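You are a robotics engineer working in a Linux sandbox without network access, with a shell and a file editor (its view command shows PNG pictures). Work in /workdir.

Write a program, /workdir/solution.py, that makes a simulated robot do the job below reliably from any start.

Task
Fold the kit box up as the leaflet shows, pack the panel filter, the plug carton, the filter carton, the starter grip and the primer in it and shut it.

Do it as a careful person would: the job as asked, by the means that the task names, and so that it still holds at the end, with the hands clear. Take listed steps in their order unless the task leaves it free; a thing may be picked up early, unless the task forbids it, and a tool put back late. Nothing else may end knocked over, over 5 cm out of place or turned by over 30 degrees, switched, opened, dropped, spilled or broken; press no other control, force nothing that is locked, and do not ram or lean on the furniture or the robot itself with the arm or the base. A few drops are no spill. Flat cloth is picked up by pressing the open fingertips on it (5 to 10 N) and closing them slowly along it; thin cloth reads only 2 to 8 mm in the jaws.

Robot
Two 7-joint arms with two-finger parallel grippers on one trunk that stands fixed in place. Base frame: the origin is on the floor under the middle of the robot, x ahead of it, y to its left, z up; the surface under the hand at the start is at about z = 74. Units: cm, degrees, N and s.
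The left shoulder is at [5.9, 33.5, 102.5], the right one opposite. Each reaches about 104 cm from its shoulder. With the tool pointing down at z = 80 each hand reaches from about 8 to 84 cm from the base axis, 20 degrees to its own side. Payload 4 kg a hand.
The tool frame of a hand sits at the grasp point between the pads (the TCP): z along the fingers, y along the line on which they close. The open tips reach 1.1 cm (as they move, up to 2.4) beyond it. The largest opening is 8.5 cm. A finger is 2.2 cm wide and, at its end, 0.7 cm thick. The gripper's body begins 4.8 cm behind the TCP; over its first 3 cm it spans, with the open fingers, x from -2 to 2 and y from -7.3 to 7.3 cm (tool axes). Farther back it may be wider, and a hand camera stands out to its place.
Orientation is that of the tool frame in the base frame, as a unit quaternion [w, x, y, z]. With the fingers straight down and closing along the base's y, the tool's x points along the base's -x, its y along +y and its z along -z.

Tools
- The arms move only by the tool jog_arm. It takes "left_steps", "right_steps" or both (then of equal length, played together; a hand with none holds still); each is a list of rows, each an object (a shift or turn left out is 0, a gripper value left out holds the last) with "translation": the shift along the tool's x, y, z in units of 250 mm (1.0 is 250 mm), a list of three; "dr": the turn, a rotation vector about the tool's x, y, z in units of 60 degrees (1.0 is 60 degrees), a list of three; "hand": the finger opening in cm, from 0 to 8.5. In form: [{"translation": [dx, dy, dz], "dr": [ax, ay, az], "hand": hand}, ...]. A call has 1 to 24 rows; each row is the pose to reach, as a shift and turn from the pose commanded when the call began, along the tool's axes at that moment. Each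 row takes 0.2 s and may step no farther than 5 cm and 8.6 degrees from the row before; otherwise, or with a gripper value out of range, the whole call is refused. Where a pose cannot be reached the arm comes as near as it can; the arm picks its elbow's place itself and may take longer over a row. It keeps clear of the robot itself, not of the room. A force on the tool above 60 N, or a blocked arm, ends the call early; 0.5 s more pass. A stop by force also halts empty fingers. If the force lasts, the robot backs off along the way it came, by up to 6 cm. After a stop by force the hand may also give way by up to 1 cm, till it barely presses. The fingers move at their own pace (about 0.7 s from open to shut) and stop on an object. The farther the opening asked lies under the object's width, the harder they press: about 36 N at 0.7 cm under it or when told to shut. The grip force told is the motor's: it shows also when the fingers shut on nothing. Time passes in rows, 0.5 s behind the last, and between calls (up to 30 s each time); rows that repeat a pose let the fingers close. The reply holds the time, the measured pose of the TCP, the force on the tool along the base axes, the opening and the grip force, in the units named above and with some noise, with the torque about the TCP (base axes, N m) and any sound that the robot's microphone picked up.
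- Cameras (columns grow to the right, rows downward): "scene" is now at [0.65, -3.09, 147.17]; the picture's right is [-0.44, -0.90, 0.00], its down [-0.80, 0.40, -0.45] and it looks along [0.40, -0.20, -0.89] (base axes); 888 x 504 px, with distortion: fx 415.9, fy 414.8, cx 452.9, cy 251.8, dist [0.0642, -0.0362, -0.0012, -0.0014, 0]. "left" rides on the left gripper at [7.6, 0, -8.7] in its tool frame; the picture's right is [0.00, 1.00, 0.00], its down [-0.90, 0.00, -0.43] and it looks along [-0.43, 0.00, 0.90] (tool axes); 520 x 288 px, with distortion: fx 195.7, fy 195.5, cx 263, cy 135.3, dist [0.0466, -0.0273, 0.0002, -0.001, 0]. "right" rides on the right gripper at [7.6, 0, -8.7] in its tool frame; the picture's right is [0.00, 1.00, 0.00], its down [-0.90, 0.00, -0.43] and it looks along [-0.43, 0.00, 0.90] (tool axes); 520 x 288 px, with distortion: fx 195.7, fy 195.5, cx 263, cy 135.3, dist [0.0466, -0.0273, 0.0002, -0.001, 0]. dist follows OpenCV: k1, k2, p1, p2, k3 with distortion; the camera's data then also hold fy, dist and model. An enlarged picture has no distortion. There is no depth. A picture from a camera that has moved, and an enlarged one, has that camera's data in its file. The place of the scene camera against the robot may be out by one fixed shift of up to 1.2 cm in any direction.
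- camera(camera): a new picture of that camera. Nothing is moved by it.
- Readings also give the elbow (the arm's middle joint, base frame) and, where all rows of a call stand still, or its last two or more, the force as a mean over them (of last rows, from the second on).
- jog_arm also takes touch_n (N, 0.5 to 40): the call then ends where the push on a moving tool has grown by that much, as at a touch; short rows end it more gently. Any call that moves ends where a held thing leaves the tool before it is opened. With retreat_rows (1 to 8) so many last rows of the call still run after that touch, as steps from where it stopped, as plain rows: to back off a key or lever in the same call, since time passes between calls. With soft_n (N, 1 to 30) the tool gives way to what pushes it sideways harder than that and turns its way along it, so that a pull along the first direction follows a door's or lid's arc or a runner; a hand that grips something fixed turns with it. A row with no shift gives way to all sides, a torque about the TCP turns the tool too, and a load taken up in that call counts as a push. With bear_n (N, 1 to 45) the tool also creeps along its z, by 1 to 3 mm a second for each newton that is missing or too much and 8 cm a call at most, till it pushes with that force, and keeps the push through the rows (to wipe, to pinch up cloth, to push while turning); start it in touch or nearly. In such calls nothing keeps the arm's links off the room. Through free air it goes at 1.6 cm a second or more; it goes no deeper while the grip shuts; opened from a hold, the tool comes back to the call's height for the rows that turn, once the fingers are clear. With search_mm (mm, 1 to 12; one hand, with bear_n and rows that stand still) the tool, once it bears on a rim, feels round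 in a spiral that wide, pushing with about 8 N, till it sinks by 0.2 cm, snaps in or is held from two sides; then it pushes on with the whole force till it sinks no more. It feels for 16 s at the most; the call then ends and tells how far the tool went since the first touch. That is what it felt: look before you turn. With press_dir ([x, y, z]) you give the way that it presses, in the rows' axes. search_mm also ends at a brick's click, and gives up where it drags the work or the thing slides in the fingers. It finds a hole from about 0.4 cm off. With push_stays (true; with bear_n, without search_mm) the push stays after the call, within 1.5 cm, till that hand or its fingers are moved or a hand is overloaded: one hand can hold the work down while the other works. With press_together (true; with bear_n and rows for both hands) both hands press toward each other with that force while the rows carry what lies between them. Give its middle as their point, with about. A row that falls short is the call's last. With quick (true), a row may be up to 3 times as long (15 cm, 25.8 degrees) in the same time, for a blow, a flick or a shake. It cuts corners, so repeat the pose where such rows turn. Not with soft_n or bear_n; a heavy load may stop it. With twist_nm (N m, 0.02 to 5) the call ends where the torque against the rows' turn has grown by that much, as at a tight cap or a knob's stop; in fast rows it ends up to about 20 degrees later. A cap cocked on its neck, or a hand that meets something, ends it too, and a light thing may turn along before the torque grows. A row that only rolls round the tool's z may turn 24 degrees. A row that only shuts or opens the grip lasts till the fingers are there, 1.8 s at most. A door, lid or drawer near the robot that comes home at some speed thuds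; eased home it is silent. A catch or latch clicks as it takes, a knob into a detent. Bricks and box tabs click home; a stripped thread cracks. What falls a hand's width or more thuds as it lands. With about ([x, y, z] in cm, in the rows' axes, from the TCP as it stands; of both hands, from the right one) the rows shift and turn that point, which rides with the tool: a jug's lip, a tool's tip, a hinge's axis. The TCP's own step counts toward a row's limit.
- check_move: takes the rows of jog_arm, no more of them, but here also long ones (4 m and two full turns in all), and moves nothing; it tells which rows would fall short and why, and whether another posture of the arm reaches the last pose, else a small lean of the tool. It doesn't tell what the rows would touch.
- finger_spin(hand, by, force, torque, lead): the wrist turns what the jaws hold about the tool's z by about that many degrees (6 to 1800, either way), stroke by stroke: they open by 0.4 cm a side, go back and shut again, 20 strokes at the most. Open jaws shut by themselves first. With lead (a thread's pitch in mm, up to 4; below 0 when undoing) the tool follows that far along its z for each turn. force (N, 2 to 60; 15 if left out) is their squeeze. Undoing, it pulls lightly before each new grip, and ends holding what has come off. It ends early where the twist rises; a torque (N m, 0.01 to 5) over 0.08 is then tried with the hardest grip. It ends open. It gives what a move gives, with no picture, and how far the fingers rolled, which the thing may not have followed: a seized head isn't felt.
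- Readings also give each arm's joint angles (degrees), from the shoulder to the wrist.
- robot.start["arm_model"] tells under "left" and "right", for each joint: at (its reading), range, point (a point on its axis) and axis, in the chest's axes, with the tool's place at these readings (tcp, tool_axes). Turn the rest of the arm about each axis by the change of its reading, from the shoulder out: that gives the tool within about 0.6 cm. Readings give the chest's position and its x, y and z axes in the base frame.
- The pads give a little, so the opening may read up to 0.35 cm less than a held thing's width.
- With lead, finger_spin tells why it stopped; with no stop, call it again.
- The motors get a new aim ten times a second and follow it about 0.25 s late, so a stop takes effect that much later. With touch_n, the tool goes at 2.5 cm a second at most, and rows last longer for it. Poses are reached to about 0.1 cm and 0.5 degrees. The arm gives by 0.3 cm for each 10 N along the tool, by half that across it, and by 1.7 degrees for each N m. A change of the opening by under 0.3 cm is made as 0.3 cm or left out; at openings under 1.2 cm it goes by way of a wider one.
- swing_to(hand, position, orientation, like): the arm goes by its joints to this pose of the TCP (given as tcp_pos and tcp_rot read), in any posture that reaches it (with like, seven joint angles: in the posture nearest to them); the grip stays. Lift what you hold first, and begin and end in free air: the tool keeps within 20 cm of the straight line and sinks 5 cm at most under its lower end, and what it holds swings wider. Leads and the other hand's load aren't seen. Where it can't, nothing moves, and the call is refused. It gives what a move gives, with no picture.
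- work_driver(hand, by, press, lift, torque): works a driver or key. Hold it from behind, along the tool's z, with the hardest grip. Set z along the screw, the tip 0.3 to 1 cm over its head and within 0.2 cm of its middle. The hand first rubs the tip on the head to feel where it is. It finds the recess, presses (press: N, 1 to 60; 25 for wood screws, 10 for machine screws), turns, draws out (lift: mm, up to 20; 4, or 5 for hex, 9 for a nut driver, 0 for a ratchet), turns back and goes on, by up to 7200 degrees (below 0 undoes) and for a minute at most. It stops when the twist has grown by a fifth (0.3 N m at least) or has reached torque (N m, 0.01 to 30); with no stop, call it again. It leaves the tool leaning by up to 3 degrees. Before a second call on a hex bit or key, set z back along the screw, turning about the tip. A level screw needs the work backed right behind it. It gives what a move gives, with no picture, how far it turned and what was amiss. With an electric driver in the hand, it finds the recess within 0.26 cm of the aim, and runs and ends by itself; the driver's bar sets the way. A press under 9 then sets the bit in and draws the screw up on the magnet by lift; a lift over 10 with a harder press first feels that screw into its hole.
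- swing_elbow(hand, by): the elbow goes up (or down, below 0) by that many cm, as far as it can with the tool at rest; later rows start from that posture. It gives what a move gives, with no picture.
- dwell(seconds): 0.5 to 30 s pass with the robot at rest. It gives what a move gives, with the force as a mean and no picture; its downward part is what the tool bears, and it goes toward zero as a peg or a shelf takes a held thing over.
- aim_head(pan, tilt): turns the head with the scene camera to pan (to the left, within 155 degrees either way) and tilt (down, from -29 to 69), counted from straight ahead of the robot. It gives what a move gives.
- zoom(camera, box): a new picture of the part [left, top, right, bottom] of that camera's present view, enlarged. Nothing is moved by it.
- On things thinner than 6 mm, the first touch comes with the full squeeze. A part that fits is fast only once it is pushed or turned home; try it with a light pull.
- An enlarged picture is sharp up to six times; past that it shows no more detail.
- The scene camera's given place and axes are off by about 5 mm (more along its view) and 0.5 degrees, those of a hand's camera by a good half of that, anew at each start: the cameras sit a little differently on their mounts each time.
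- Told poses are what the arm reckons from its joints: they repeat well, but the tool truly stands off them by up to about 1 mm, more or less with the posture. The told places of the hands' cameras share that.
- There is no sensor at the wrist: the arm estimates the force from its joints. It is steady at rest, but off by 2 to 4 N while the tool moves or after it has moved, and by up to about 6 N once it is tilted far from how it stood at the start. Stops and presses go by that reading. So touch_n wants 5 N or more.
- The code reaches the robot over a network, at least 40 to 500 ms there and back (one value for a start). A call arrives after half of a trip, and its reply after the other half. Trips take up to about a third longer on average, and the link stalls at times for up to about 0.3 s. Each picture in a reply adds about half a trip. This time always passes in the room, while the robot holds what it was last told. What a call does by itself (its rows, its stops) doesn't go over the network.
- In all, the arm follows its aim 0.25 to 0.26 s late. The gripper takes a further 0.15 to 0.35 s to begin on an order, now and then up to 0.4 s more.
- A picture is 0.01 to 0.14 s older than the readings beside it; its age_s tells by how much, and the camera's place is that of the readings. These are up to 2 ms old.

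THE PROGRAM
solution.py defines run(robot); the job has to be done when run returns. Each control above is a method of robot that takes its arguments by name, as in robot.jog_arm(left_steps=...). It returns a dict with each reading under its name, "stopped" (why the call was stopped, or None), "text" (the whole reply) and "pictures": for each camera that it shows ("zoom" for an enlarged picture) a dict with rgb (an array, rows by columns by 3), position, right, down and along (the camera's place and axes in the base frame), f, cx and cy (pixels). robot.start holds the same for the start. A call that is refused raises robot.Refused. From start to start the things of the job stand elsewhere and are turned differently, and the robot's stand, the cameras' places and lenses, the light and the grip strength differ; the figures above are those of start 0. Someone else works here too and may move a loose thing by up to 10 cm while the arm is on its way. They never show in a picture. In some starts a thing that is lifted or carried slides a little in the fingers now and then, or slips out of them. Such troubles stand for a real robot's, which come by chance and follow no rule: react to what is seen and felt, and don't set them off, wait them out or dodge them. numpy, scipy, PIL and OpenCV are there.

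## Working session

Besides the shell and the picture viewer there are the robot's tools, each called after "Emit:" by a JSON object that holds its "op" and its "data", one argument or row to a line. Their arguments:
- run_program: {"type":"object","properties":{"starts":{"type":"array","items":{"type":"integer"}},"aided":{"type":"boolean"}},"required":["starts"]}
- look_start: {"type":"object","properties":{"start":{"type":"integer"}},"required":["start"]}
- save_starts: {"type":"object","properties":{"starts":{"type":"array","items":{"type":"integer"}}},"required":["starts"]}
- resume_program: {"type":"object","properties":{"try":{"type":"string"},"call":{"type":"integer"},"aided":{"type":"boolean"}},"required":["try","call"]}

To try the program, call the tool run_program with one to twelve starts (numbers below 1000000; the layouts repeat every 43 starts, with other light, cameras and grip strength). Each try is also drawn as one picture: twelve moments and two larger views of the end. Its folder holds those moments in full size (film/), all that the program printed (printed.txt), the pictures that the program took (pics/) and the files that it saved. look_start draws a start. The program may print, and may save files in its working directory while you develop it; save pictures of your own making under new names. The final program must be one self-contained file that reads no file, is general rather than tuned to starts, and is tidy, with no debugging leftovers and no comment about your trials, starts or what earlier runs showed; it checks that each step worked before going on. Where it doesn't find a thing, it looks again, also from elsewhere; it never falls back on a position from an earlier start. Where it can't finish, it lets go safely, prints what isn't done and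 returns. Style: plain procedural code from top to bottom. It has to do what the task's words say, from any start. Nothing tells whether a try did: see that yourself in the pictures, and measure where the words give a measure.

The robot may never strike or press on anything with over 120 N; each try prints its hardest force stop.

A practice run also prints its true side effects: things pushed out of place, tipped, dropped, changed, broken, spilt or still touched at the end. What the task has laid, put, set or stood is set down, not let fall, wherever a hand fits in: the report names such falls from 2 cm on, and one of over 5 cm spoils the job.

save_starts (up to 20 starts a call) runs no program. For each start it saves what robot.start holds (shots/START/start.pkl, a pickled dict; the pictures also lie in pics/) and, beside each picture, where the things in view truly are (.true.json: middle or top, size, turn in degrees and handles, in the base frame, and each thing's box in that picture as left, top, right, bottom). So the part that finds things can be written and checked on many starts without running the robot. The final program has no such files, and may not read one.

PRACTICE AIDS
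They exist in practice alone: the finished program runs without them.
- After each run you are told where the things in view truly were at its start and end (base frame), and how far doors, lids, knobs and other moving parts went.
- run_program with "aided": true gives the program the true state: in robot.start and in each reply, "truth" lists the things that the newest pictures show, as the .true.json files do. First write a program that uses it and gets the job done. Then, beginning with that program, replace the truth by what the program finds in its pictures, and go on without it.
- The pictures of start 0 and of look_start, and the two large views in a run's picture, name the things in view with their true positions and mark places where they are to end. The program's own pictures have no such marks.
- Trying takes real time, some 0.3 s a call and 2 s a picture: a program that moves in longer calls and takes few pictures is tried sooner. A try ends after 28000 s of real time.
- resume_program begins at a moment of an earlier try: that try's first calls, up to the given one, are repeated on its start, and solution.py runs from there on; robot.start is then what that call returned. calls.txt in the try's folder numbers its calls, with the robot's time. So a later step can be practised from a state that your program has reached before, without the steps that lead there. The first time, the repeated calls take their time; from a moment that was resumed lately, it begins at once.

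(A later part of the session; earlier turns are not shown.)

Emit:
{"op": "run_program", "data": {
  "starts": [178,187,190,197,172,174,175,179,180,181],
  "aided": true
}}

```text
start 178: the program ran to its end; ended at 1034 s after 478 calls; force stops 1, the hardest at 60 N; side effects: none; picture: runs/092_start178/film.png
truly, at the start (base frame, cm): kit box middle [52.3, 0.2, 74.1], turned -94.0 degrees; panel filter middle [47.8, 22.6, 75.0], turned 95.0 degrees; kit box inside top [52.5, 0.2, 74.3], turned -94.0 degrees; plug carton middle [40.5, 37.8, 75.1], turned 4.0 degrees; filter carton middle [60.1, -32.9, 75.1], turned 4.0 degrees; starter grip middle [47.1, -21.7, 74.9], turned -60.0 degrees; primer middle [54.0, 28.0, 75.1], turned 152.0 degrees; kit box right front ear middle [41.7, -11.1, 74.1], turned to -0.0 degrees (shut 90.0, open 0.0); kit box left front ear middle [43.5, 13.0, 74.1], turned to -0.0 degrees (shut 90.0, open 0.0); kit box left side middle [53.2, 12.3, 74.1], turned to 0.0 degrees (shut 90.0, open 0.0); kit box right side middle [51.4, -11.9, 74.1], turned to 0.0 degrees (shut 90.0, open 0.0); kit box left back ear middle [62.7, 11.6, 74.1], turned to 0.0 degrees (shut 90.0, open 0.0); kit box front wall middle [42.7, 0.9, 74.1], turned to -0.0 degrees (shut 90.0, open 0.0); kit box wall top middle [39.9, 1.1, 74.1], turned to -0.0 degrees (shut 90.0, open 0.0); kit box right back ear middle [61.0, -12.6, 74.1], turned to 0.0 degrees (shut 90.0, open 0.0); kit box inner wall middle [37.2, 1.3, 74.1], turned to -0.0 degrees (shut 90.0, open 0.0)
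truly, at the end (base frame, cm): kit box middle [47.2, 10.1, 74.1], turned -79.0 degrees; panel filter middle [45.0, 14.8, 75.3], turned -169.0 degrees; kit box inside top [47.4, 10.1, 74.3], turned -79.0 degrees; plug carton middle [51.5, 7.1, 75.4], turned -79.0 degrees; filter carton middle [47.1, 4.2, 75.4], turned 11.0 degrees; starter grip middle [46.1, 9.0, 75.2], turned -169.0 degrees; primer middle [50.3, 15.8, 75.4], turned 162.0 degrees; kit box left side middle [45.3, 19.6, 76.6], turned to 89.7 degrees (shut 90.0, open 0.0); kit box left lid wing middle [45.9, 19.0, 76.9], turned to 95.2 degrees (shut 90.0, open 0.0); kit box right side middle [49.1, 0.6, 76.6], turned to 89.7 degrees (shut 90.0, open 0.0); kit box right lid wing middle [49.5, 1.2, 76.9], turned to 89.2 degrees (shut 90.0, open 0.0); kit box left front ear middle [39.1, 15.3, 76.6], turned to 89.6 degrees (shut 90.0, open 0.0); kit box right front ear middle [41.8, 2.1, 76.6], turned to 89.6 degrees (shut 90.0, open 0.0); kit box left back ear middle [52.5, 18.2, 76.6], turned to 89.8 degrees (shut 90.0, open 0.0); kit box right back ear middle [55.3, 4.7, 76.6], turned to 89.9 degrees (shut 90.0, open 0.0); kit box wall top middle [40.5, 8.7, 79.1], turned to 74.6 degrees (shut 90.0, open 0.0)
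truly, parts that move: kit box right front ear turns from 90 (shut) to 0 (open) degrees: -0 at the start, -34.7 to 158.7 on the way, 89.6 at the end; kit box left front ear turns from 90 (shut) to 0 (open) degrees: -0 at the start, -36.5 to 157.4 on the way, 89.6 at the end; kit box left side turns from 90 (shut) to 0 (open) degrees: 0 at the start, 0 to 149.5 on the way, 89.7 at the end; kit box right side turns from 90 (shut) to 0 (open) degrees: 0 at the start, 0 to 149 on the way, 89.7 at the end; kit box left back ear turns from 90 (shut) to 0 (open) degrees: 0 at the start, -36.4 to 154.2 on the way, 89.8 at the end; kit box front wall turns from 90 (shut) to 0 (open) degrees: -0 at the start, -0 to 90.9 on the way, 89.7 at the end; kit box wall top turns from 90 (shut) to 0 (open) degrees: -0 at the start, -0 to 80.1 on the way, 74.6 at the end; kit box right back ear turns from 90 (shut) to 0 (open) degrees: 0 at the start, -34.7 to 155.5 on the way, 89.9 at the end
96 Trouble on the way to fold the ears in: stopped in row 13 (left hand): the force on the tool passed its limit at 60 N (the readings are from after the stop); the commanded pose is now the measured one.
478 The kit box is folded, packed and shut.
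478 end t=1031

start 187: the program ran to its end; ended at 833 s after 418 calls; force stops 0; side effects: none; picture: runs/092_start187/film.png
truly, at the start (base frame, cm): kit box middle [50.6, 5.1, 74.1], turned -83.0 degrees; panel filter middle [57.7, 34.3, 75.0], turned -54.0 degrees; kit box inside top [50.8, 5.1, 74.3], turned -83.0 degrees; plug carton middle [43.0, 24.7, 75.1], turned 172.0 degrees; filter carton middle [39.7, -20.2, 75.1], turned -86.0 degrees; starter grip middle [47.6, -35.5, 74.9], turned -176.0 degrees; primer middle [70.9, 36.2, 75.1], turned 173.0 degrees; kit box right side middle [52.0, -7.0, 74.1], turned to 0.0 degrees (shut 90.0, open 0.0); kit box right front ear middle [42.3, -8.1, 74.1], turned to -0.0 degrees (shut 90.0, open 0.0); kit box right back ear middle [61.5, -5.8, 74.1], turned to 0.0 degrees (shut 90.0, open 0.0); kit box left side middle [49.3, 17.1, 74.1], turned to 0.0 degrees (shut 90.0, open 0.0); kit box right lid wing middle [70.8, -3.7, 74.1], turned to 0.0 degrees (shut 90.0, open 0.0); kit box front wall middle [41.1, 4.0, 74.1], turned to -0.0 degrees (shut 90.0, open 0.0); kit box left front ear middle [39.6, 16.0, 74.1], turned to -0.0 degrees (shut 90.0, open 0.0); kit box back wall middle [60.2, 6.2, 74.1], turned to -0.0 degrees (shut 90.0, open 0.0); kit box wall top middle [38.3, 3.6, 74.1], turned to -0.0 degrees (shut 90.0, open 0.0)
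truly, at the end (base frame, cm): kit box middle [47.3, 10.4, 74.1], turned -79.0 degrees; panel filter middle [45.0, 15.0, 75.3], turned 11.0 degrees; kit box inside top [47.5, 10.4, 74.3], turned -79.0 degrees; plug carton middle [51.7, 7.5, 75.4], turned 101.0 degrees; filter carton middle [47.0, 4.4, 75.4], turned -169.0 degrees; starter grip middle [46.2, 9.3, 75.2], turned -169.0 degrees; primer middle [50.3, 16.0, 75.4], turned -176.0 degrees; kit box left side middle [45.4, 19.9, 76.6], turned to 89.7 degrees (shut 90.0, open 0.0); kit box left lid wing middle [46.0, 19.5, 76.9], turned to 90.3 degrees (shut 90.0, open 0.0); kit box right side middle [49.2, 0.9, 76.6], turned to 89.7 degrees (shut 90.0, open 0.0); kit box right lid wing middle [49.6, 1.5, 76.9], turned to 90.4 degrees (shut 90.0, open 0.0); kit box right front ear middle [41.9, 2.4, 76.6], turned to 89.6 degrees (shut 90.0, open 0.0); kit box left back ear middle [52.7, 18.5, 76.6], turned to 89.8 degrees (shut 90.0, open 0.0); kit box right back ear middle [55.3, 4.9, 76.6], turned to 89.8 degrees (shut 90.0, open 0.0); kit box wall top middle [40.6, 9.1, 79.1], turned to 75.1 degrees (shut 90.0, open 0.0); kit box lid middle [48.0, 10.5, 78.7], turned to 95.2 degrees (shut 90.0, open 0.0)
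truly, parts that move: kit box right side turns from 90 (shut) to 0 (open) degrees: 0 at the start, 0 to 149 on the way, 89.7 at the end; kit box right front ear turns from 90 (shut) to 0 (open) degrees: -0 at the start, -34.8 to 157.4 on the way, 89.6 at the end; kit box right back ear turns from 90 (shut) to 0 (open) degrees: 0 at the start, -34.7 to 156.3 on the way, 89.8 at the end; kit box left side turns from 90 (shut) to 0 (open) degrees: 0 at the start, 0 to 150.7 on the way, 89.7 at the end; kit box right lid wing turns from 90 (shut) to 0 (open) degrees: 0 at the start, 0 to 172 on the way, 90.4 at the end; kit box front wall turns from 90 (shut) to 0 (open) degrees: -0 at the start, -0 to 90.7 on the way, 89.6 at the end; kit box left front ear turns from 90 (shut) to 0 (open) degrees: -0 at the start, -41.1 to 158 on the way, 89.6 at the end; kit box back wall turns from 90 (shut) to 0 (open) degrees: -0 at the start, -0.1 to 90.5 on the way, 86.5 at the end
418 The kit box is folded, packed and shut.
418 end t=831

start 190: the program ran to its end; ended at 883 s after 434 calls; force stops 0; side effects: none; picture: runs/092_start190/film.png
truly, at the start (base frame, cm): kit box middle [55.4, 5.0, 74.1], turned -106.0 degrees; panel filter middle [74.6, 24.7, 75.0], turned -171.0 degrees; kit box inside top [55.5, 5.0, 74.3], turned -106.0 degrees; plug carton middle [49.4, 33.9, 75.1], turned 68.0 degrees; filter carton middle [41.6, -14.5, 75.1], turned 39.0 degrees; starter grip middle [59.3, -21.7, 74.9], turned -157.0 degrees; primer middle [60.8, 22.9, 75.1], turned 135.0 degrees; kit box left front ear middle [49.4, 19.4, 74.1], turned to -0.0 degrees (shut 90.0, open 0.0); kit box right side middle [52.0, -6.6, 74.1], turned to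 0.0 degrees (shut 90.0, open 0.0); kit box right back ear middle [61.2, -9.3, 74.1], turned to 0.0 degrees (shut 90.0, open 0.0); kit box left side middle [58.7, 16.7, 74.1], turned to 0.0 degrees (shut 90.0, open 0.0); kit box right front ear middle [42.6, -3.9, 74.1], turned to -0.0 degrees (shut 90.0, open 0.0); kit box right lid wing middle [70.5, -10.9, 74.1], turned to 0.0 degrees (shut 90.0, open 0.0); kit box back wall middle [64.6, 2.3, 74.1], turned to -0.0 degrees (shut 90.0, open 0.0); kit box left back ear middle [67.9, 14.0, 74.1], turned to 0.0 degrees (shut 90.0, open 0.0); kit box wall top middle [43.4, 8.5, 74.1], turned to -0.0 degrees (shut 90.0, open 0.0)
truly, at the end (base frame, cm): kit box middle [46.0, 4.1, 74.1], turned -83.0 degrees; panel filter middle [44.1, 8.9, 75.3], turned -173.0 degrees; kit box inside top [46.2, 4.2, 74.3], turned -83.0 degrees; plug carton middle [50.1, 1.0, 75.4], turned 97.0 degrees; filter carton middle [45.1, -1.8, 75.4], turned 7.0 degrees; starter grip middle [44.6, 3.1, 75.2], turned -173.0 degrees; primer middle [49.5, 9.5, 75.4], turned 142.0 degrees; kit box left side middle [44.9, 13.7, 76.6], turned to 89.5 degrees (shut 90.0, open 0.0); kit box left lid wing middle [45.4, 13.3, 77.0], turned to 89.4 degrees (shut 90.0, open 0.0); kit box right side middle [47.2, -5.5, 76.6], turned to 89.5 degrees (shut 90.0, open 0.0); kit box right lid wing middle [47.6, -5.0, 77.0], turned to 89.3 degrees (shut 90.0, open 0.0); kit box right front ear middle [40.0, -3.4, 76.6], turned to 89.6 degrees (shut 90.0, open 0.0); kit box left front ear middle [38.4, 10.0, 76.6], turned to 89.6 degrees (shut 90.0, open 0.0); kit box left back ear middle [52.0, 11.8, 76.6], turned to 89.8 degrees (shut 90.0, open 0.0); kit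 box right back ear middle [53.6, -1.9, 76.6], turned to 89.8 degrees (shut 90.0, open 0.0); kit box wall top middle [39.2, 3.3, 79.2], turned to 73.8 degrees (shut 90.0, open 0.0)
truly, parts that move: kit box left front ear turns from 90 (shut) to 0 (open) degrees: -0 at the start, -37 to 156.1 on the way, 89.6 at the end; kit box right side turns from 90 (shut) to 0 (open) degrees: 0 at the start, 0 to 149.3 on the way, 89.5 at the end; kit box right back ear turns from 90 (shut) to 0 (open) degrees: 0 at the start, -35.8 to 156.3 on the way, 89.8 at the end; kit box left side turns from 90 (shut) to 0 (open) degrees: 0 at the start, 0 to 149.6 on the way, 89.5 at the end; kit box right front ear turns from 90 (shut) to 0 (open) degrees: -0 at the start, -35.9 to 157.6 on the way, 89.6 at the end; kit box right lid wing turns from 90 (shut) to 0 (open) degrees: 0 at the start, 0 to 169.7 on the way, 89.3 at the end; kit box back wall turns from 90 (shut) to 0 (open) degrees: -0 at the start, -0.1 to 90.5 on the way, 87.7 at the end; kit box left back ear turns from 90 (shut) to 0 (open) degrees: 0 at the start, -37 to 155 on the way, 89.8 at the end
339 Trouble on the way to pack the filter carton: the filter carton is not in the hand.
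434 The kit box is folded, packed and shut.
434 end t=881

start 197: the program ran to its end; ended at 1058 s after 508 calls; force stops 0; side effects: none; picture: runs/092_start197/film.png
truly, at the start (base frame, cm): kit box middle [59.8, -7.9, 74.1], turned 80.0 degrees; panel filter middle [67.1, 20.2, 75.0], turned 56.0 degrees; kit box inside top [59.7, -7.9, 74.3], turned 80.0 degrees; plug carton middle [51.6, 24.1, 75.1], turned -126.0 degrees; filter carton middle [52.5, -28.7, 75.1], turned -54.0 degrees; starter grip middle [41.2, -28.0, 74.9], turned 124.0 degrees; primer middle [64.3, 11.1, 75.1], turned -69.0 degrees; kit box left back ear middle [48.3, -18.1, 74.1], turned to 0.0 degrees (shut 90.0, open 0.0); kit box left side middle [57.7, -19.8, 74.1], turned to 0.0 degrees (shut 90.0, open 0.0); kit box left lid wing middle [39.1, -15.4, 74.1], turned to 0.0 degrees (shut 90.0, open 0.0); kit box back wall middle [50.4, -6.2, 74.1], turned to -0.0 degrees (shut 90.0, open 0.0); kit box left front ear middle [67.3, -21.5, 74.1], turned to -0.0 degrees (shut 90.0, open 0.0); kit box lid middle [41.4, -4.6, 74.1], turned to -0.0 degrees (shut 90.0, open 0.0); kit box right lid wing middle [43.1, 6.3, 74.1], turned to 0.0 degrees (shut 90.0, open 0.0); kit box right back ear middle [52.6, 5.7, 74.1], turned to 0.0 degrees (shut 90.0, open 0.0); kit box front wall middle [69.3, -9.6, 74.1], turned to -0.0 degrees (shut 90.0, open 0.0)
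truly, at the end (base frame, cm): kit box middle [46.1, 6.1, 74.1], turned -78.0 degrees; panel filter middle [43.6, 10.8, 75.3], turned 12.0 degrees; kit box inside top [46.2, 6.2, 74.3], turned -78.0 degrees; plug carton middle [50.4, 3.5, 75.4], turned 102.0 degrees; filter carton middle [45.6, 0.1, 75.4], turned -168.0 degrees; starter grip middle [44.8, 4.9, 75.2], turned 12.0 degrees; primer middle [48.9, 11.9, 75.4], turned -55.0 degrees; kit box left side middle [44.0, 15.6, 76.6], turned to 89.5 degrees (shut 90.0, open 0.0); kit box left lid wing middle [44.6, 15.3, 77.0], turned to 89.1 degrees (shut 90.0, open 0.0); kit box right side middle [48.1, -3.3, 76.6], turned to 89.5 degrees (shut 90.0, open 0.0); kit box right lid wing middle [48.4, -2.8, 77.0], turned to 89.5 degrees (shut 90.0, open 0.0); kit box right front ear middle [40.8, -1.9, 76.6], turned to 89.6 degrees (shut 90.0, open 0.0); kit box left front ear middle [38.0, 11.3, 76.6], turned to 89.6 degrees (shut 90.0, open 0.0); kit box left back ear middle [51.3, 14.3, 76.6], turned to 89.8 degrees (shut 90.0, open 0.0); kit box right back ear middle [54.2, 0.8, 76.6], turned to 89.8 degrees (shut 90.0, open 0.0); kit box wall top middle [39.4, 4.7, 79.1], turned to 75.3 degrees (shut 90.0, open 0.0)
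truly, parts that move: kit box left back ear turns from 90 (shut) to 0 (open) degrees: 0 at the start, -35.6 to 157.2 on the way, 89.8 at the end; kit box left side turns from 90 (shut) to 0 (open) degrees: 0 at the start, 0 to 149.2 on the way, 89.5 at the end; kit box left lid wing turns from 90 (shut) to 0 (open) degrees: 0 at the start, 0 to 169.4 on the way, 89.1 at the end; kit box back wall turns from 90 (shut) to 0 (open) degrees: -0 at the start, -0.1 to 90.5 on the way, 87.4 at the end; kit box left front ear turns from 90 (shut) to 0 (open) degrees: -0 at the start, -35.6 to 159.6 on the way, 89.6 at the end; kit box lid turns from 90 (shut) to 0 (open) degrees: -0 at the start, -0 to 94.1 on the way, 94.1 at the end; kit box right lid wing turns from 90 (shut) to 0 (open) degrees: 0 at the start, 0 to 171 on the way, 89.5 at the end; kit box right back ear turns from 90 (shut) to 0 (open) degrees: 0 at the start, -28.7 to 154.2 on the way, 89.8 at the end
508 The kit box is folded, packed and shut.
508 end t=1055

start 172: the program ran to its end; ended at 915 s after 416 calls; force stops 0; side effects: none; picture: runs/092_start172/film.png
truly, at the start (base frame, cm): kit box middle [55.0, -4.2, 74.1], turned -86.0 degrees; panel filter middle [71.6, 16.7, 75.0], turned -123.0 degrees; kit box inside top [55.1, -4.2, 74.3], turned -86.0 degrees; plug carton middle [31.6, 13.5, 75.1], turned -118.0 degrees; filter carton middle [60.3, -26.2, 75.1], turned -30.0 degrees; starter grip middle [36.2, -39.3, 74.9], turned 13.0 degrees; primer middle [56.4, 20.5, 75.1], turned -22.0 degrees; kit box left side middle [54.2, 7.9, 74.1], turned to 0.0 degrees (shut 90.0, open 0.0); kit box left back ear middle [63.8, 8.5, 74.1], turned to 0.0 degrees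 (shut 90.0, open 0.0); kit box right front ear middle [46.0, -16.8, 74.1], turned to -0.0 degrees (shut 90.0, open 0.0); kit box left front ear middle [44.5, 7.3, 74.1], turned to -0.0 degrees (shut 90.0, open 0.0); kit box right side middle [55.7, -16.3, 74.1], turned to 0.0 degrees (shut 90.0, open 0.0); kit box left lid wing middle [73.3, 8.0, 74.1], turned to 0.0 degrees (shut 90.0, open 0.0); kit box right back ear middle [65.2, -15.7, 74.1], turned to 0.0 degrees (shut 90.0, open 0.0); kit box front wall middle [45.3, -4.8, 74.1], turned to -0.0 degrees (shut 90.0, open 0.0); kit box wall top middle [42.6, -4.9, 74.1], turned to -0.0 degrees (shut 90.0, open 0.0)
truly, at the end (base frame, cm): kit box middle [43.4, -3.8, 74.1], turned -102.0 degrees; kit box inside top [43.5, -3.9, 74.3], turned -102.0 degrees; kit box right side middle [41.3, -13.3, 76.6], turned to 89.5 degrees (shut 90.0, open 0.0); kit box right lid wing middle [41.9, -12.9, 77.0], turned to 90.0 degrees (shut 90.0, open 0.0); kit box left side middle [45.4, 5.6, 76.6], turned to 89.5 degrees (shut 90.0, open 0.0); kit box left lid wing middle [45.7, 5.0, 77.0], turned to 90.9 degrees (shut 90.0, open 0.0); kit box right front ear middle [35.3, -9.0, 76.6], turned to 89.6 degrees (shut 90.0, open 0.0); kit box right back ear middle [48.6, -12.0, 76.6], turned to 89.8 degrees (shut 90.0, open 0.0); kit box left back ear middle [51.5, 1.5, 76.6], turned to 89.8 degrees (shut 90.0, open 0.0); kit box wall top middle [36.7, -2.4, 79.1], turned to 75.0 degrees (shut 90.0, open 0.0); kit box lid middle [44.1, -4.0, 78.8], turned to 94.2 degrees (shut 90.0, open 0.0); kit box inner wall middle [37.0, -2.5, 76.8], turned to 103.9 degrees (shut 90.0, open 0.0); kit box lid flap middle [37.5, -2.6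, 76.6], turned to 85.6 degrees (shut 90.0, open 0.0); kit box front wall middle [36.3, -2.3, 76.6], turned to 89.6 degrees (shut 90.0, open 0.0); kit box back wall middle [50.5, -5.4, 76.6], turned to 87.5 degrees (shut 90.0, open 0.0)
truly, parts that move: kit box left side turns from 90 (shut) to 0 (open) degrees: 0 at the start, 0 to 149.7 on the way, 89.5 at the end; kit box left back ear turns from 90 (shut) to 0 (open) degrees: 0 at the start, -37.2 to 155 on the way, 89.8 at the end; kit box right front ear turns from 90 (shut) to 0 (open) degrees: -0 at the start, -37 to 157.5 on the way, 89.6 at the end; kit box left front ear turns from 90 (shut) to 0 (open) degrees: -0 at the start, -37.2 to 159.8 on the way, 89.6 at the end; kit box right side turns from 90 (shut) to 0 (open) degrees: 0 at the start, 0 to 149.6 on the way, 89.5 at the end; kit box left lid wing turns from 90 (shut) to 0 (open) degrees: 0 at the start, 0 to 171.5 on the way, 90.9 at the end; kit box right back ear turns from 90 (shut) to 0 (open) degrees: 0 at the start, -36.9 to 154.5 on the way, 89.8 at the end; kit box front wall turns from 90 (shut) to 0 (open) degrees: -0 at the start, -0 to 90.7 on the way, 89.6 at the end
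287 Trouble on the way to pack the panel filter: the panel filter is not in the hand.
416 The kit box is folded, packed and shut.
416 end t=912

start 174: the program ran to its end; ended at 879 s after 400 calls; force stops 0; side effects: none; picture: runs/092_start174/film.png
truly, at the start (base frame, cm): kit box middle [54.0, 11.9, 74.1], turned -84.0 degrees; panel filter middle [49.0, 41.2, 75.0], turned 125.0 degrees; kit box inside top [54.1, 11.9, 74.3], turned -84.0 degrees; plug carton middle [34.1, 39.3, 75.1], turned -94.0 degrees; filter carton middle [62.7, -11.9, 75.1], turned 114.0 degrees; starter grip middle [44.2, -11.6, 74.9], turned -49.0 degrees; primer middle [66.0, 34.6, 75.1], turned -49.0 degrees; kit box right front ear middle [45.4, -1.1, 74.1], turned to -0.0 degrees (shut 90.0, open 0.0); kit box inner wall middle [38.9, 10.5, 74.1], turned to -0.0 degrees (shut 90.0, open 0.0); kit box wall top middle [41.6, 10.7, 74.1], turned to -0.0 degrees (shut 90.0, open 0.0); kit box front wall middle [44.4, 11.0, 74.1], turned to -0.0 degrees (shut 90.0, open 0.0); kit box right side middle [55.1, -0.1, 74.1], turned to 0.0 degrees (shut 90.0, open 0.0); kit box left side middle [52.8, 24.0, 74.1], turned to 0.0 degrees (shut 90.0, open 0.0); kit box left front ear middle [43.1, 23.0, 74.1], turned to -0.0 degrees (shut 90.0, open 0.0); kit box left back ear middle [62.3, 24.9, 74.1], turned to 0.0 degrees (shut 90.0, open 0.0); kit box right back ear middle [64.7, 0.8, 74.1], turned to 0.0 degrees (shut 90.0, open 0.0)
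truly, at the end (base frame, cm): kit box middle [44.9, 13.9, 74.1], turned -83.0 degrees; panel filter middle [42.9, 18.7, 75.3], turned -173.0 degrees; kit box inside top [45.1, 14.0, 74.3], turned -83.0 degrees; plug carton middle [48.9, 10.8, 75.4], turned -83.0 degrees; filter carton middle [44.2, 8.1, 75.4], turned 7.0 degrees; starter grip middle [43.5, 12.9, 75.2], turned -173.0 degrees; primer middle [48.2, 19.4, 75.4], turned -42.0 degrees; kit box left side middle [43.7, 23.6, 76.6], turned to 89.3 degrees (shut 90.0, open 0.0); kit box left lid wing middle [44.2, 23.1, 77.1], turned to 89.8 degrees (shut 90.0, open 0.0); kit box right side middle [46.1, 4.3, 76.6], turned to 89.3 degrees (shut 90.0, open 0.0); kit box right lid wing middle [46.5, 4.9, 77.1], turned to 90.1 degrees (shut 90.0, open 0.0); kit box right front ear middle [39.0, 6.4, 76.6], turned to 89.6 degrees (shut 90.0, open 0.0); kit box left front ear middle [37.3, 19.8, 76.6], turned to 89.6 degrees (shut 90.0, open 0.0); kit box left back ear middle [50.9, 21.7, 76.6], turned to 89.7 degrees (shut 90.0, open 0.0); kit box right back ear middle [52.6, 7.9, 76.6], turned to 89.8 degrees (shut 90.0, open 0.0); kit box wall top middle [38.1, 13.1, 79.1], turned to 75.2 degrees (shut 90.0, open 0.0)
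truly, parts that move: kit box right front ear turns from 90 (shut) to 0 (open) degrees: -0 at the start, -40.2 to 156.7 on the way, 89.6 at the end; kit box inner wall turns from 90 (shut) to 0 (open) degrees: -0 at the start, -0 to 145 on the way, 103.7 at the end; kit box wall top turns from 90 (shut) to 0 (open) degrees: -0 at the start, -0 to 79.6 on the way, 75.2 at the end; kit box front wall turns from 90 (shut) to 0 (open) degrees: -0 at the start, -0.1 to 90.9 on the way, 89.6 at the end; kit box right side turns from 90 (shut) to 0 (open) degrees: 0 at the start, 0 to 150.5 on the way, 89.3 at the end; kit box left side turns from 90 (shut) to 0 (open) degrees: 0 at the start, 0 to 150.5 on the way, 89.3 at the end; kit box left front ear turns from 90 (shut) to 0 (open) degrees: -0 at the start, -40.3 to 158.3 on the way, 89.6 at the end; kit box left back ear turns from 90 (shut) to 0 (open) degrees: 0 at the start, -40.2 to 155.6 on the way, 89.7 at the end
400 The kit box is folded, packed and shut.
400 end t=876

start 175: the program ran to its end; ended at 894 s after 432 calls; force stops 0; side effects: none; picture: runs/092_start175/film.png
truly, at the start (base frame, cm): kit box middle [53.9, 1.5, 74.1], turned -122.0 degrees; panel filter middle [48.1, 30.2, 75.0], turned 32.0 degrees; kit box inside top [54.0, 1.4, 74.3], turned -122.0 degrees; plug carton middle [35.9, 25.9, 75.1], turned -99.0 degrees; filter carton middle [37.5, -17.5, 75.1], turned 131.0 degrees; starter grip middle [60.6, -26.9, 74.9], turned -85.0 degrees; primer middle [71.3, 15.4, 75.1], turned -112.0 degrees; kit box right back ear middle [55.6, -13.9, 74.1], turned to 0.0 degrees (shut 90.0, open 0.0); kit box right side middle [47.5, -8.8, 74.1], turned to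 0.0 degrees (shut 90.0, open 0.0); kit box left front ear middle [52.0, 16.9, 74.1], turned to -0.0 degrees (shut 90.0, open 0.0); kit box back wall middle [62.0, -3.6, 74.1], turned to -0.0 degrees (shut 90.0, open 0.0); kit box right lid wing middle [64.2, -18.0, 74.1], turned to 0.0 degrees (shut 90.0, open 0.0); kit box right front ear middle [39.2, -3.6, 74.1], turned to -0.0 degrees (shut 90.0, open 0.0); kit box lid middle [69.8, -8.4, 74.1], turned to -0.0 degrees (shut 90.0, open 0.0); kit box left side middle [60.3, 11.8, 74.1], turned to 0.0 degrees (shut 90.0, open 0.0); kit box front wall middle [45.7, 6.6, 74.1], turned to -0.0 degrees (shut 90.0, open 0.0)
truly, at the end (base frame, cm): kit box middle [44.2, -2.1, 74.1], turned -101.0 degrees; kit box inside top [44.4, -2.2, 74.3], turned -101.0 degrees; kit box right side middle [42.3, -11.6, 76.6], turned to 89.6 degrees (shut 90.0, open 0.0); kit box right lid wing middle [42.9, -11.3, 77.0], turned to 90.5 degrees (shut 90.0, open 0.0); kit box left side middle [46.0, 7.3, 76.6], turned to 89.6 degrees (shut 90.0, open 0.0); kit box left lid wing middle [46.4, 6.8, 77.0], turned to 89.4 degrees (shut 90.0, open 0.0); kit box right front ear middle [36.2, -7.5, 76.6], turned to 89.6 degrees (shut 90.0, open 0.0); kit box right back ear middle [49.6, -10.2, 76.6], turned to 89.8 degrees (shut 90.0, open 0.0); kit box left back ear middle [52.2, 3.3, 76.6], turned to 89.7 degrees (shut 90.0, open 0.0); kit box wall top middle [37.5, -0.8, 79.1], turned to 75.1 degrees (shut 90.0, open 0.0); kit box lid middle [44.9, -2.3, 78.8], turned to 94.3 degrees (shut 90.0, open 0.0); kit box inner wall middle [37.8, -0.9, 76.8], turned to 103.8 degrees (shut 90.0, open 0.0); kit box front wall middle [37.1, -0.8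, 76.6], turned to 89.6 degrees (shut 90.0, open 0.0); kit box lid flap middle [38.3, -1.0, 76.6], turned to 85.4 degrees (shut 90.0, open 0.0); kit box back wall middle [51.3, -3.5, 76.6], turned to 87.5 degrees (shut 90.0, open 0.0)
truly, parts that move: kit box right back ear turns from 90 (shut) to 0 (open) degrees: 0 at the start, -45.2 to 155.3 on the way, 89.8 at the end; kit box right side turns from 90 (shut) to 0 (open) degrees: 0 at the start, 0 to 151.9 on the way, 89.6 at the end; kit box left front ear turns from 90 (shut) to 0 (open) degrees: -0 at the start, -29.1 to 157.1 on the way, 89.6 at the end; kit box back wall turns from 90 (shut) to 0 (open) degrees: -0 at the start, -0.1 to 90.5 on the way, 87.5 at the end; kit box right lid wing turns from 90 (shut) to 0 (open) degrees: 0 at the start, 0 to 172 on the way, 90.5 at the end; kit box right front ear turns from 90 (shut) to 0 (open) degrees: -0 at the start, -45.2 to 156.5 on the way, 89.6 at the end; kit box lid turns from 90 (shut) to 0 (open) degrees: -0 at the start, -0 to 94.3 on the way, 94.3 at the end; kit box left side turns from 90 (shut) to 0 (open) degrees: 0 at the start, 0 to 147.5 on the way, 89.6 at the end
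319 Trouble on the way to pack the plug carton: the plug carton is not in the hand.
432 The kit box is folded, packed and shut.
432 end t=892

start 179: the program ran to its end; ended at 866 s after 445 calls; force stops 0; side effects: none; picture: runs/092_start179/film.png
truly, at the start (base frame, cm): kit box middle [47.8, 11.4, 74.1], turned -113.0 degrees; panel filter middle [62.1, 30.6, 75.0], turned -18.0 degrees; kit box inside top [47.9, 11.4, 74.3], turned -113.0 degrees; plug carton middle [27.4, 30.2, 75.1], turned -47.0 degrees; filter carton middle [49.0, -20.1, 75.1], turned 110.0 degrees; starter grip middle [35.3, -14.4, 74.9], turned 111.0 degrees; primer middle [51.1, 30.3, 75.1], turned 153.0 degrees; kit box left front ear middle [43.6, 26.4, 74.1], turned to -0.0 degrees (shut 90.0, open 0.0); kit box left side middle [52.5, 22.6, 74.1], turned to 0.0 degrees (shut 90.0, open 0.0); kit box right side middle [43.0, 0.3, 74.1], turned to 0.0 degrees (shut 90.0, open 0.0); kit box right front ear middle [34.1, 4.1, 74.1], turned to -0.0 degrees (shut 90.0, open 0.0); kit box right back ear middle [51.8, -3.4, 74.1], turned to 0.0 degrees (shut 90.0, open 0.0); kit box left back ear middle [61.3, 18.8, 74.1], turned to 0.0 degrees (shut 90.0, open 0.0); kit box front wall middle [38.9, 15.2, 74.1], turned to -0.0 degrees (shut 90.0, open 0.0); kit box wall top middle [36.4, 16.3, 74.1], turned to -0.0 degrees (shut 90.0, open 0.0); kit box inner wall middle [33.8, 17.4, 74.1], turned to -0.0 degrees (shut 90.0, open 0.0)
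truly, at the end (base frame, cm): kit box middle [44.1, 10.0, 74.1], turned -83.0 degrees; panel filter middle [42.1, 14.8, 75.3], turned 7.0 degrees; kit box inside top [44.3, 10.1, 74.3], turned -83.0 degrees; plug carton middle [48.4, 6.8, 75.4], turned -82.0 degrees; filter carton middle [43.1, 4.2, 75.4], turned 8.0 degrees; starter grip middle [42.4, 9.1, 75.2], turned 8.0 degrees; primer middle [47.5, 15.6, 75.4], turned 160.0 degrees; kit box left side middle [42.9, 19.6, 76.6], turned to 89.5 degrees (shut 90.0, open 0.0); kit box right side middle [45.3, 0.4, 76.6], turned to 89.5 degrees (shut 90.0, open 0.0); kit box left lid wing middle [43.4, 19.3, 77.0], turned to 88.8 degrees (shut 90.0, open 0.0); kit box right lid wing middle [45.7, 0.9, 77.0], turned to 89.5 degrees (shut 90.0, open 0.0); kit box left front ear middle [36.5, 15.9, 76.6], turned to 89.6 degrees (shut 90.0, open 0.0); kit box right front ear middle [38.2, 2.5, 76.6], turned to 89.6 degrees (shut 90.0, open 0.0); kit box left back ear middle [50.0, 17.8, 76.6], turned to 89.8 degrees (shut 90.0, open 0.0); kit box right back ear middle [51.8, 4.0, 76.6], turned to 89.8 degrees (shut 90.0, open 0.0); kit box wall top middle [37.3, 9.2, 79.1], turned to 75.0 degrees (shut 90.0, open 0.0)
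truly, parts that move: kit box left front ear turns from 90 (shut) to 0 (open) degrees: -0 at the start, -34.3 to 158.5 on the way, 89.6 at the end; kit box left side turns from 90 (shut) to 0 (open) degrees: 0 at the start, 0 to 148.9 on the way, 89.5 at the end; kit box right side turns from 90 (shut) to 0 (open) degrees: 0 at the start, 0 to 151.3 on the way, 89.5 at the end; kit box right front ear turns from 90 (shut) to 0 (open) degrees: -0 at the start, -43.5 to 157 on the way, 89.6 at the end; kit box right back ear turns from 90 (shut) to 0 (open) degrees: 0 at the start, -43.5 to 156.3 on the way, 89.8 at the end; kit box left back ear turns from 90 (shut) to 0 (open) degrees: 0 at the start, -34.3 to 158.5 on the way, 89.8 at the end; kit box front wall turns from 90 (shut) to 0 (open) degrees: -0 at the start, -0 to 91.3 on the way, 89.6 at the end; kit box wall top turns from 90 (shut) to 0 (open) degrees: -0 at the start, -0 to 79.6 on the way, 75 at the end
445 The kit box is folded, packed and shut.
445 end t=864

start 180: the program ran to its end; ended at 962 s after 404 calls; force stops 0; side effects: none; picture: runs/092_start180/film.png
truly, at the start (base frame, cm): kit box middle [51.6, 1.3, 74.1], turned -98.0 degrees; panel filter middle [33.4, 17.4, 75.0], turned -75.0 degrees; kit box inside top [51.8, 1.3, 74.3], turned -98.0 degrees; plug carton middle [41.3, 29.6, 75.1], turned 160.0 degrees; filter carton middle [39.1, -18.4, 75.1], turned -40.0 degrees; starter grip middle [50.2, -21.3, 74.9], turned 74.0 degrees; primer middle [70.9, 31.8, 75.1], turned -144.0 degrees; kit box left front ear middle [43.6, 14.6, 74.1], turned to -0.0 degrees (shut 90.0, open 0.0); kit box right front ear middle [40.3, -9.4, 74.1], turned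 to -0.0 degrees (shut 90.0, open 0.0); kit box right side middle [49.9, -10.7, 74.1], turned to 0.0 degrees (shut 90.0, open 0.0); kit box left side middle [53.2, 13.3, 74.1], turned to 0.0 degrees (shut 90.0, open 0.0); kit box front wall middle [42.0, 2.6, 74.1], turned to -0.0 degrees (shut 90.0, open 0.0); kit box right back ear middle [59.4, -12.0, 74.1], turned to 0.0 degrees (shut 90.0, open 0.0); kit box wall top middle [39.3, 3.0, 74.1], turned to -0.0 degrees (shut 90.0, open 0.0); kit box inner wall middle [36.6, 3.4, 74.1], turned to -0.0 degrees (shut 90.0, open 0.0); kit box left back ear middle [62.7, 12.0, 74.1], turned to 0.0 degrees (shut 90.0, open 0.0)
truly, at the end (base frame, cm): kit box middle [44.4, -2.0, 74.1], turned -102.0 degrees; kit box inside top [44.5, -2.0, 74.3], turned -102.0 degrees; kit box right side middle [42.4, -11.4, 76.6], turned to 89.5 degrees (shut 90.0, open 0.0); kit box right lid wing middle [42.9, -11.1, 77.0], turned to 90.6 degrees (shut 90.0, open 0.0); kit box left side middle [46.4, 7.5, 76.6], turned to 89.5 degrees (shut 90.0, open 0.0); kit box left lid wing middle [46.7, 6.9, 77.0], turned to 90.1 degrees (shut 90.0, open 0.0); kit box right front ear middle [36.3, -7.2, 76.6], turned to 89.6 degrees (shut 90.0, open 0.0); kit box right back ear middle [49.7, -10.1, 76.6], turned to 89.8 degrees (shut 90.0, open 0.0); kit box left back ear middle [52.5, 3.4, 76.6], turned to 89.8 degrees (shut 90.0, open 0.0); kit box wall top middle [37.7, -0.6, 79.1], turned to 75.3 degrees (shut 90.0, open 0.0); kit box lid middle [45.1, -2.1, 78.9], turned to 93.9 degrees (shut 90.0, open 0.0); kit box inner wall middle [38.0, -0.6, 76.8], turned to 103.6 degrees (shut 90.0, open 0.0); kit box lid flap middle [38.5, -0.7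, 76.7], turned to 85.9 degrees (shut 90.0, open 0.0); kit box front wall middle [37.4, -0.5, 76.6], turned to 89.6 degrees (shut 90.0, open 0.0); kit box back wall middle [51.5, -3.5, 76.6], turned to 87.5 degrees (shut 90.0, open 0.0)
truly, parts that move: kit box left front ear turns from 90 (shut) to 0 (open) degrees: -0 at the start, -36.7 to 158.6 on the way, 89.6 at the end; kit box right front ear turns from 90 (shut) to 0 (open) degrees: -0 at the start, -45.1 to 159.1 on the way, 89.6 at the end; kit box right side turns from 90 (shut) to 0 (open) degrees: 0 at the start, 0 to 151.8 on the way, 89.5 at the end; kit box left side turns from 90 (shut) to 0 (open) degrees: 0 at the start, 0 to 149.5 on the way, 89.5 at the end; kit box front wall turns from 90 (shut) to 0 (open) degrees: -0 at the start, -0.1 to 90.6 on the way, 89.6 at the end; kit box right back ear turns from 90 (shut) to 0 (open) degrees: 0 at the start, -45.1 to 156 on the way, 89.8 at the end; kit box wall top turns from 90 (shut) to 0 (open) degrees: -0 at the start, -0 to 81.2 on the way, 75.3 at the end; kit box inner wall turns from 90 (shut) to 0 (open) degrees: -0 at the start, -0 to 144.3 on the way, 103.6 at the end
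404 The kit box is folded, packed and shut.
404 end t=958

start 181: the program ran to its end; ended at 918 s after 435 calls; force stops 0; side effects: none; picture: runs/092_start181/film.png
truly, at the start (base frame, cm): kit box middle [49.0, 0.2, 74.1], turned -58.0 degrees; panel filter middle [45.0, 30.7, 75.0], turned -169.0 degrees; kit box inside top [49.1, 0.2, 74.3], turned -58.0 degrees; plug carton middle [34.1, 22.2, 75.1], turned -141.0 degrees; filter carton middle [60.2, -28.5, 75.1], turned 94.0 degrees; starter grip middle [32.4, -24.3, 74.9], turned -116.0 degrees; primer middle [43.8, 23.8, 75.1], turned -165.0 degrees; kit box right front ear middle [47.2, -15.3, 74.1], turned to -0.0 degrees (shut 90.0, open 0.0); kit box right side middle [55.4, -10.1, 74.1], turned to 0.0 degrees (shut 90.0, open 0.0); kit box front wall middle [40.8, -5.0, 74.1], turned to -0.0 degrees (shut 90.0, open 0.0); kit box wall top middle [38.5, -6.5, 74.1], turned to -0.0 degrees (shut 90.0, open 0.0); kit box right back ear middle [63.5, -5.0, 74.1], turned to 0.0 degrees (shut 90.0, open 0.0); kit box inner wall middle [36.2, -7.9, 74.1], turned to -0.0 degrees (shut 90.0, open 0.0); kit box back wall middle [57.1, 5.3, 74.1], turned to -0.0 degrees (shut 90.0, open 0.0); kit box left side middle [42.5, 10.4, 74.1], turned to 0.0 degrees (shut 90.0, open 0.0); kit box left back ear middle [50.6, 15.5, 74.1], turned to 0.0 degrees (shut 90.0, open 0.0)
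truly, at the end (base frame, cm): kit box middle [44.1, 4.2, 74.1], turned -79.0 degrees; panel filter middle [41.8, 8.8, 75.3], turned -169.0 degrees; kit box inside top [44.3, 4.2, 74.3], turned -79.0 degrees; plug carton middle [48.4, 1.3, 75.4], turned 101.0 degrees; filter carton middle [43.7, -1.8, 75.4], turned 11.0 degrees; starter grip middle [42.8, 3.1, 75.2], turned -169.0 degrees; primer middle [46.9, 9.8, 75.4], turned -68.0 degrees; kit box left side middle [42.2, 13.7, 76.6], turned to 89.5 degrees (shut 90.0, open 0.0); kit box left lid wing middle [42.8, 13.3, 77.0], turned to 90.5 degrees (shut 90.0, open 0.0); kit box right side middle [46.0, -5.3, 76.6], turned to 89.5 degrees (shut 90.0, open 0.0); kit box right lid wing middle [46.3, -4.7, 77.0], turned to 89.7 degrees (shut 90.0, open 0.0); kit box right front ear middle [38.7, -3.7, 76.6], turned to 89.6 degrees (shut 90.0, open 0.0); kit box left front ear middle [36.1, 9.5, 76.6], turned to 89.6 degrees (shut 90.0, open 0.0); kit box left back ear middle [49.4, 12.3, 76.6], turned to 89.8 degrees (shut 90.0, open 0.0); kit box right back ear middle [52.1, -1.3, 76.6], turned to 89.7 degrees (shut 90.0, open 0.0); kit box wall top middle [37.4, 2.9, 79.1], turned to 75.1 degrees (shut 90.0, open 0.0)
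truly, parts that move: kit box right front ear turns from 90 (shut) to 0 (open) degrees: -0 at the start, -41.5 to 157.7 on the way, 89.6 at the end; kit box right side turns from 90 (shut) to 0 (open) degrees: 0 at the start, 0 to 150.8 on the way, 89.5 at the end; kit box front wall turns from 90 (shut) to 0 (open) degrees: -0 at the start, -0.1 to 90.8 on the way, 89.6 at the end; kit box wall top turns from 90 (shut) to 0 (open) degrees: -0 at the start, -0 to 80.7 on the way, 75.1 at the end; kit box right back ear turns from 90 (shut) to 0 (open) degrees: 0 at the start, -41.5 to 156.2 on the way, 89.7 at the end; kit box inner wall turns from 90 (shut) to 0 (open) degrees: -0 at the start, -0 to 141.1 on the way, 103.8 at the end; kit box back wall turns from 90 (shut) to 0 (open) degrees: -0 at the start, -0.1 to 90.5 on the way, 88.3 at the end; kit box left side turns from 90 (shut) to 0 (open) degrees: 0 at the start, 0 to 150.3 on the way, 89.5 at the end
372 Trouble on the way to pack the primer: the primer is not in the hand.
435 The kit box is folded, packed and shut.
435 end t=916
```

```bash
cd /workdir; ./lg 092_start178 84 132 | cut -c1-175; grep -h "HELD.*False" runs/092_*/log.txt
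```

```text
84 PART panel filter scene err 0.53 -0.6 tilt 0
84 PART plug carton scene err 0.38 -0.3 tilt 0
85 LOC [53.9, 7.9, -85.5] err[0.2, -0.1, -0] yaw-0.5 | lfe=-24 ls=81
85 PLACE [53.9, 7.9, -85.5] -> [53.9, 7.9, -85.5] [] edge 33.25
86    . pin_down/travel r[2.5, 0.1, 9.7] F[1, 3, -1] w0/33
87 LOC [53.9, 7.9, -85.5] err[0.2, -0.1, -0] yaw-0.5 | rs=81 rbe=-21 rfe=-21 ls=81 lbe=-24
88    . fold_ears/pin_down r[2.5, -0, 1.4] F[-1, 3, 1] w0/33
89    . fold_ears/pin_down r[2.4, 0, 0.8] F[2, -4, 14] w0/31
90    . fold_ears/pin_down r[2.4, 0, 0.8] F[-1, 2, 23] w0/31
91    . fold_ears/pin_down r[2.4, 0, 0.8] F[-1, 3, 23] w0/31
92    . fold_ears/pin_down r[2.4, 0, 0.8] F[-0, 2, 25] w0/30
93 LOC [53.9, 7.9, -85.5] err[0.1, -0.1, 0.1] yaw-0.5 | rs=81 rbe=-21 rfe=-21 ls=81 lbe=-24
93 ANG left front ear -25 true None scene:[-25]
93 ANG left back ear -25 true -24.2 scene:[-25]
94    . sweep_ear/travel l[-13.3, -7.1, 8] F[0, -1, 1] w0/33 r[2.4, 0, 0.8] F[1, 2, 25] w0/31
95    . fold_ears/sweep_ear l[-13.3, -7, 2.1] F[-3, -7, 32] w0/33 r[2.4, 0, 0.8] F[1, 2, 24] w0/31
96   TXT stopped in row 13 (left hand): the force on the tool passed its limit at 60 N (the readings are from after the stop); the commanded pose is now the measured one
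96    . fold_ears/sweep_ear l[-8.9, -10.4, 2.1] F[-1, 1, 4] w0/33 r[3, 0.2, 0.8] F[0, 0, 2] w0/33
96 PRINT Trouble on the way to fold the ears in: stopped in row 13 (left hand): the force on the tool passed its limit at 60 N (the readings are from after the stop); the comm
97    . stow/park l[-45.9, -9.4, 18.5] F[0, 0, 1] w0/32 r[3, 0.2, 0.8] F[-0, 1, 3] w0/31
98    . stow/park r[60, -17.5, 19.5] F[-1, 1, -1] w0/33
98 === STEP 2 fold the ears in t=216
99    . stow/park l[-45.9, -9.3, 18.6] F[0, -1, 0] w0/33 r[59.7, -17.7, 18.6] F[-0, 1, 1] w0/33
100 PART plug carton scene err 0.38 -0.5 tilt 0
101 LOC [53.9, 7.1, -80.5] err[0.1, -0.1, -0] yaw-0.5 | ls=82 lfe=4 lbe=-24
101 PLACE [53.9, 7.1, -80.5] -> [54, 8, -85] ['panel filter'] edge 33.25
101 GRASP panel filter ('left', [44.4, 19.8, 76.8], 98, [0, 0, -1], 4.8, 6.6)
102    . pick/travel l[-14.1, -7.3, 9.7] F[-1, -0, 1] w8.52/0
103 PART panel filter left err 0.62 -0.8 tilt 0
103 GRASP panel filter ('left', [44.2, 20.3, 76.8], 99, [0, 0, -1], 4.8, 6.6)
104    . pick/travel l[-14.6, -7.3, 9.2] F[0, 0, 1] w6.64/0
105    . set_aside/pick l[-14.7, -7.4, 5.8] F[-1, -1, 2] w6.64/0
106    . set_aside/pick l[-14.7, -7.4, 1.1] F[-0, 1, 1] w6.64/0
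107    . pick/grip l[-14.7, -7.4, 0.7] F[-1, 1, 1] w4.8/19
108    . set_aside/pick l[-14.6, -7.4, 3.5] F[-0, -0, -0] w4.8/18
109 HELD panel filter True [0.7, 0, -0.1] 0
110    . put/carry_to l[-22.4, -7.1, 3.6] F[0, -0, 0] w4.8/19
111    . set_aside/put l[-22.4, -7, 3.7] F[1, -0, -0] w4.8/18
112    . set_aside/put l[-22.4, -7.1, 0.7] F[-1, 1, 3] w4.8/19
113    . put/grip l[-22.4, -7, 0.7] F[-0, 0, 0] w5.52/0
114    . set_aside/put l[-22.4, -7.1, 12.7] F[0, -0, -0] w8.52/0
116    . stow/park l[-47.5, -5.2, 19.9] F[-1, -1, 0] w8.52/0
117    . stow/park l[-47.4, -5.1, 20] F[1, -1, 1] w8.52/0 r[57.1, -22.5, 18.7] F[0, -1, -1] w0/33
118 PART panel filter scene err 0.30 -0.8 tilt 0
118 PART plug carton scene err 0.37 -0.3 tilt 0
119 LOC [53.9, 7, -80.2] err[0.1, -0, -0] yaw-0.2 | ls=82 lfe=4 lbe=-24
119 PLACE [53.9, 7, -80.2] -> [54, 8, -85] [] edge 33.25
120    . slide_box/travel l[-10.1, -0.1, 9.6] F[-0, -1, 1] w3.48/0
121 LOC [53.9, 7, -80.2] err[0.1, -0, -0] yaw-0.2 | ls=82 lbe=-24 lfe=4 rs=81
122    . make_room/slide_box l[-10.1, 0, 6.2] F[1, -0, 2] w3.48/0
123    . slide_box/lower l[-10.1, 0, 2.8] F[0, -1, 1] w3.48/0
124    . slide_box/grip l[-10.1, 0.1, 2.7] F[0, -0, 1] w0.28/36
125    . make_room/slide_box l[-9.6, 0.1, 2.7] F[0, -0, 1] w0.28/35
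126    . slide_box/grip l[-9.6, 0.1, 2.8] F[0, -0, 1] w3.48/0
127    . make_room/slide_box l[-10.1, 0, 7] F[1, 0, -1] w3.48/0
128    . slide_box/park l[-24, -6, 15.7] F[0, -1, 1] w3.48/0
129 LOC [54, 7.8, -85.3] err[0.1, -0.1, -0] yaw-0.3 | lfe=4 ls=82 lbe=-24 rs=81
130    . stow/park l[-46.1, -9.3, 18.7] F[-0, -1, 0] w3.48/0 r[59.5, -17.9, 18.6] F[0, 1, 0] w0/32
131 PART panel filter scene err 0.30 -0.8 tilt 0
131 PART plug carton scene err 0.38 -0.3 tilt 0
132 LOC [54, 7.8, -85.3] err[0.1, -0.1, -0] yaw-0.3 | lfe=4 ls=82 lbe=-24
132 PLACE [54, 7.8, -85.3] -> [54, 7.8, -85.3] [] edge 33.25
287 HELD panel filter False [10.2, 0.4, 2.8] 0
319 HELD plug carton False [8.7, 3.3, 2.9] 0
372 HELD primer False [1.5, 5.8, 2.9] 0
339 HELD filter carton False [-4.9, 2.5, 2.9] 0
```

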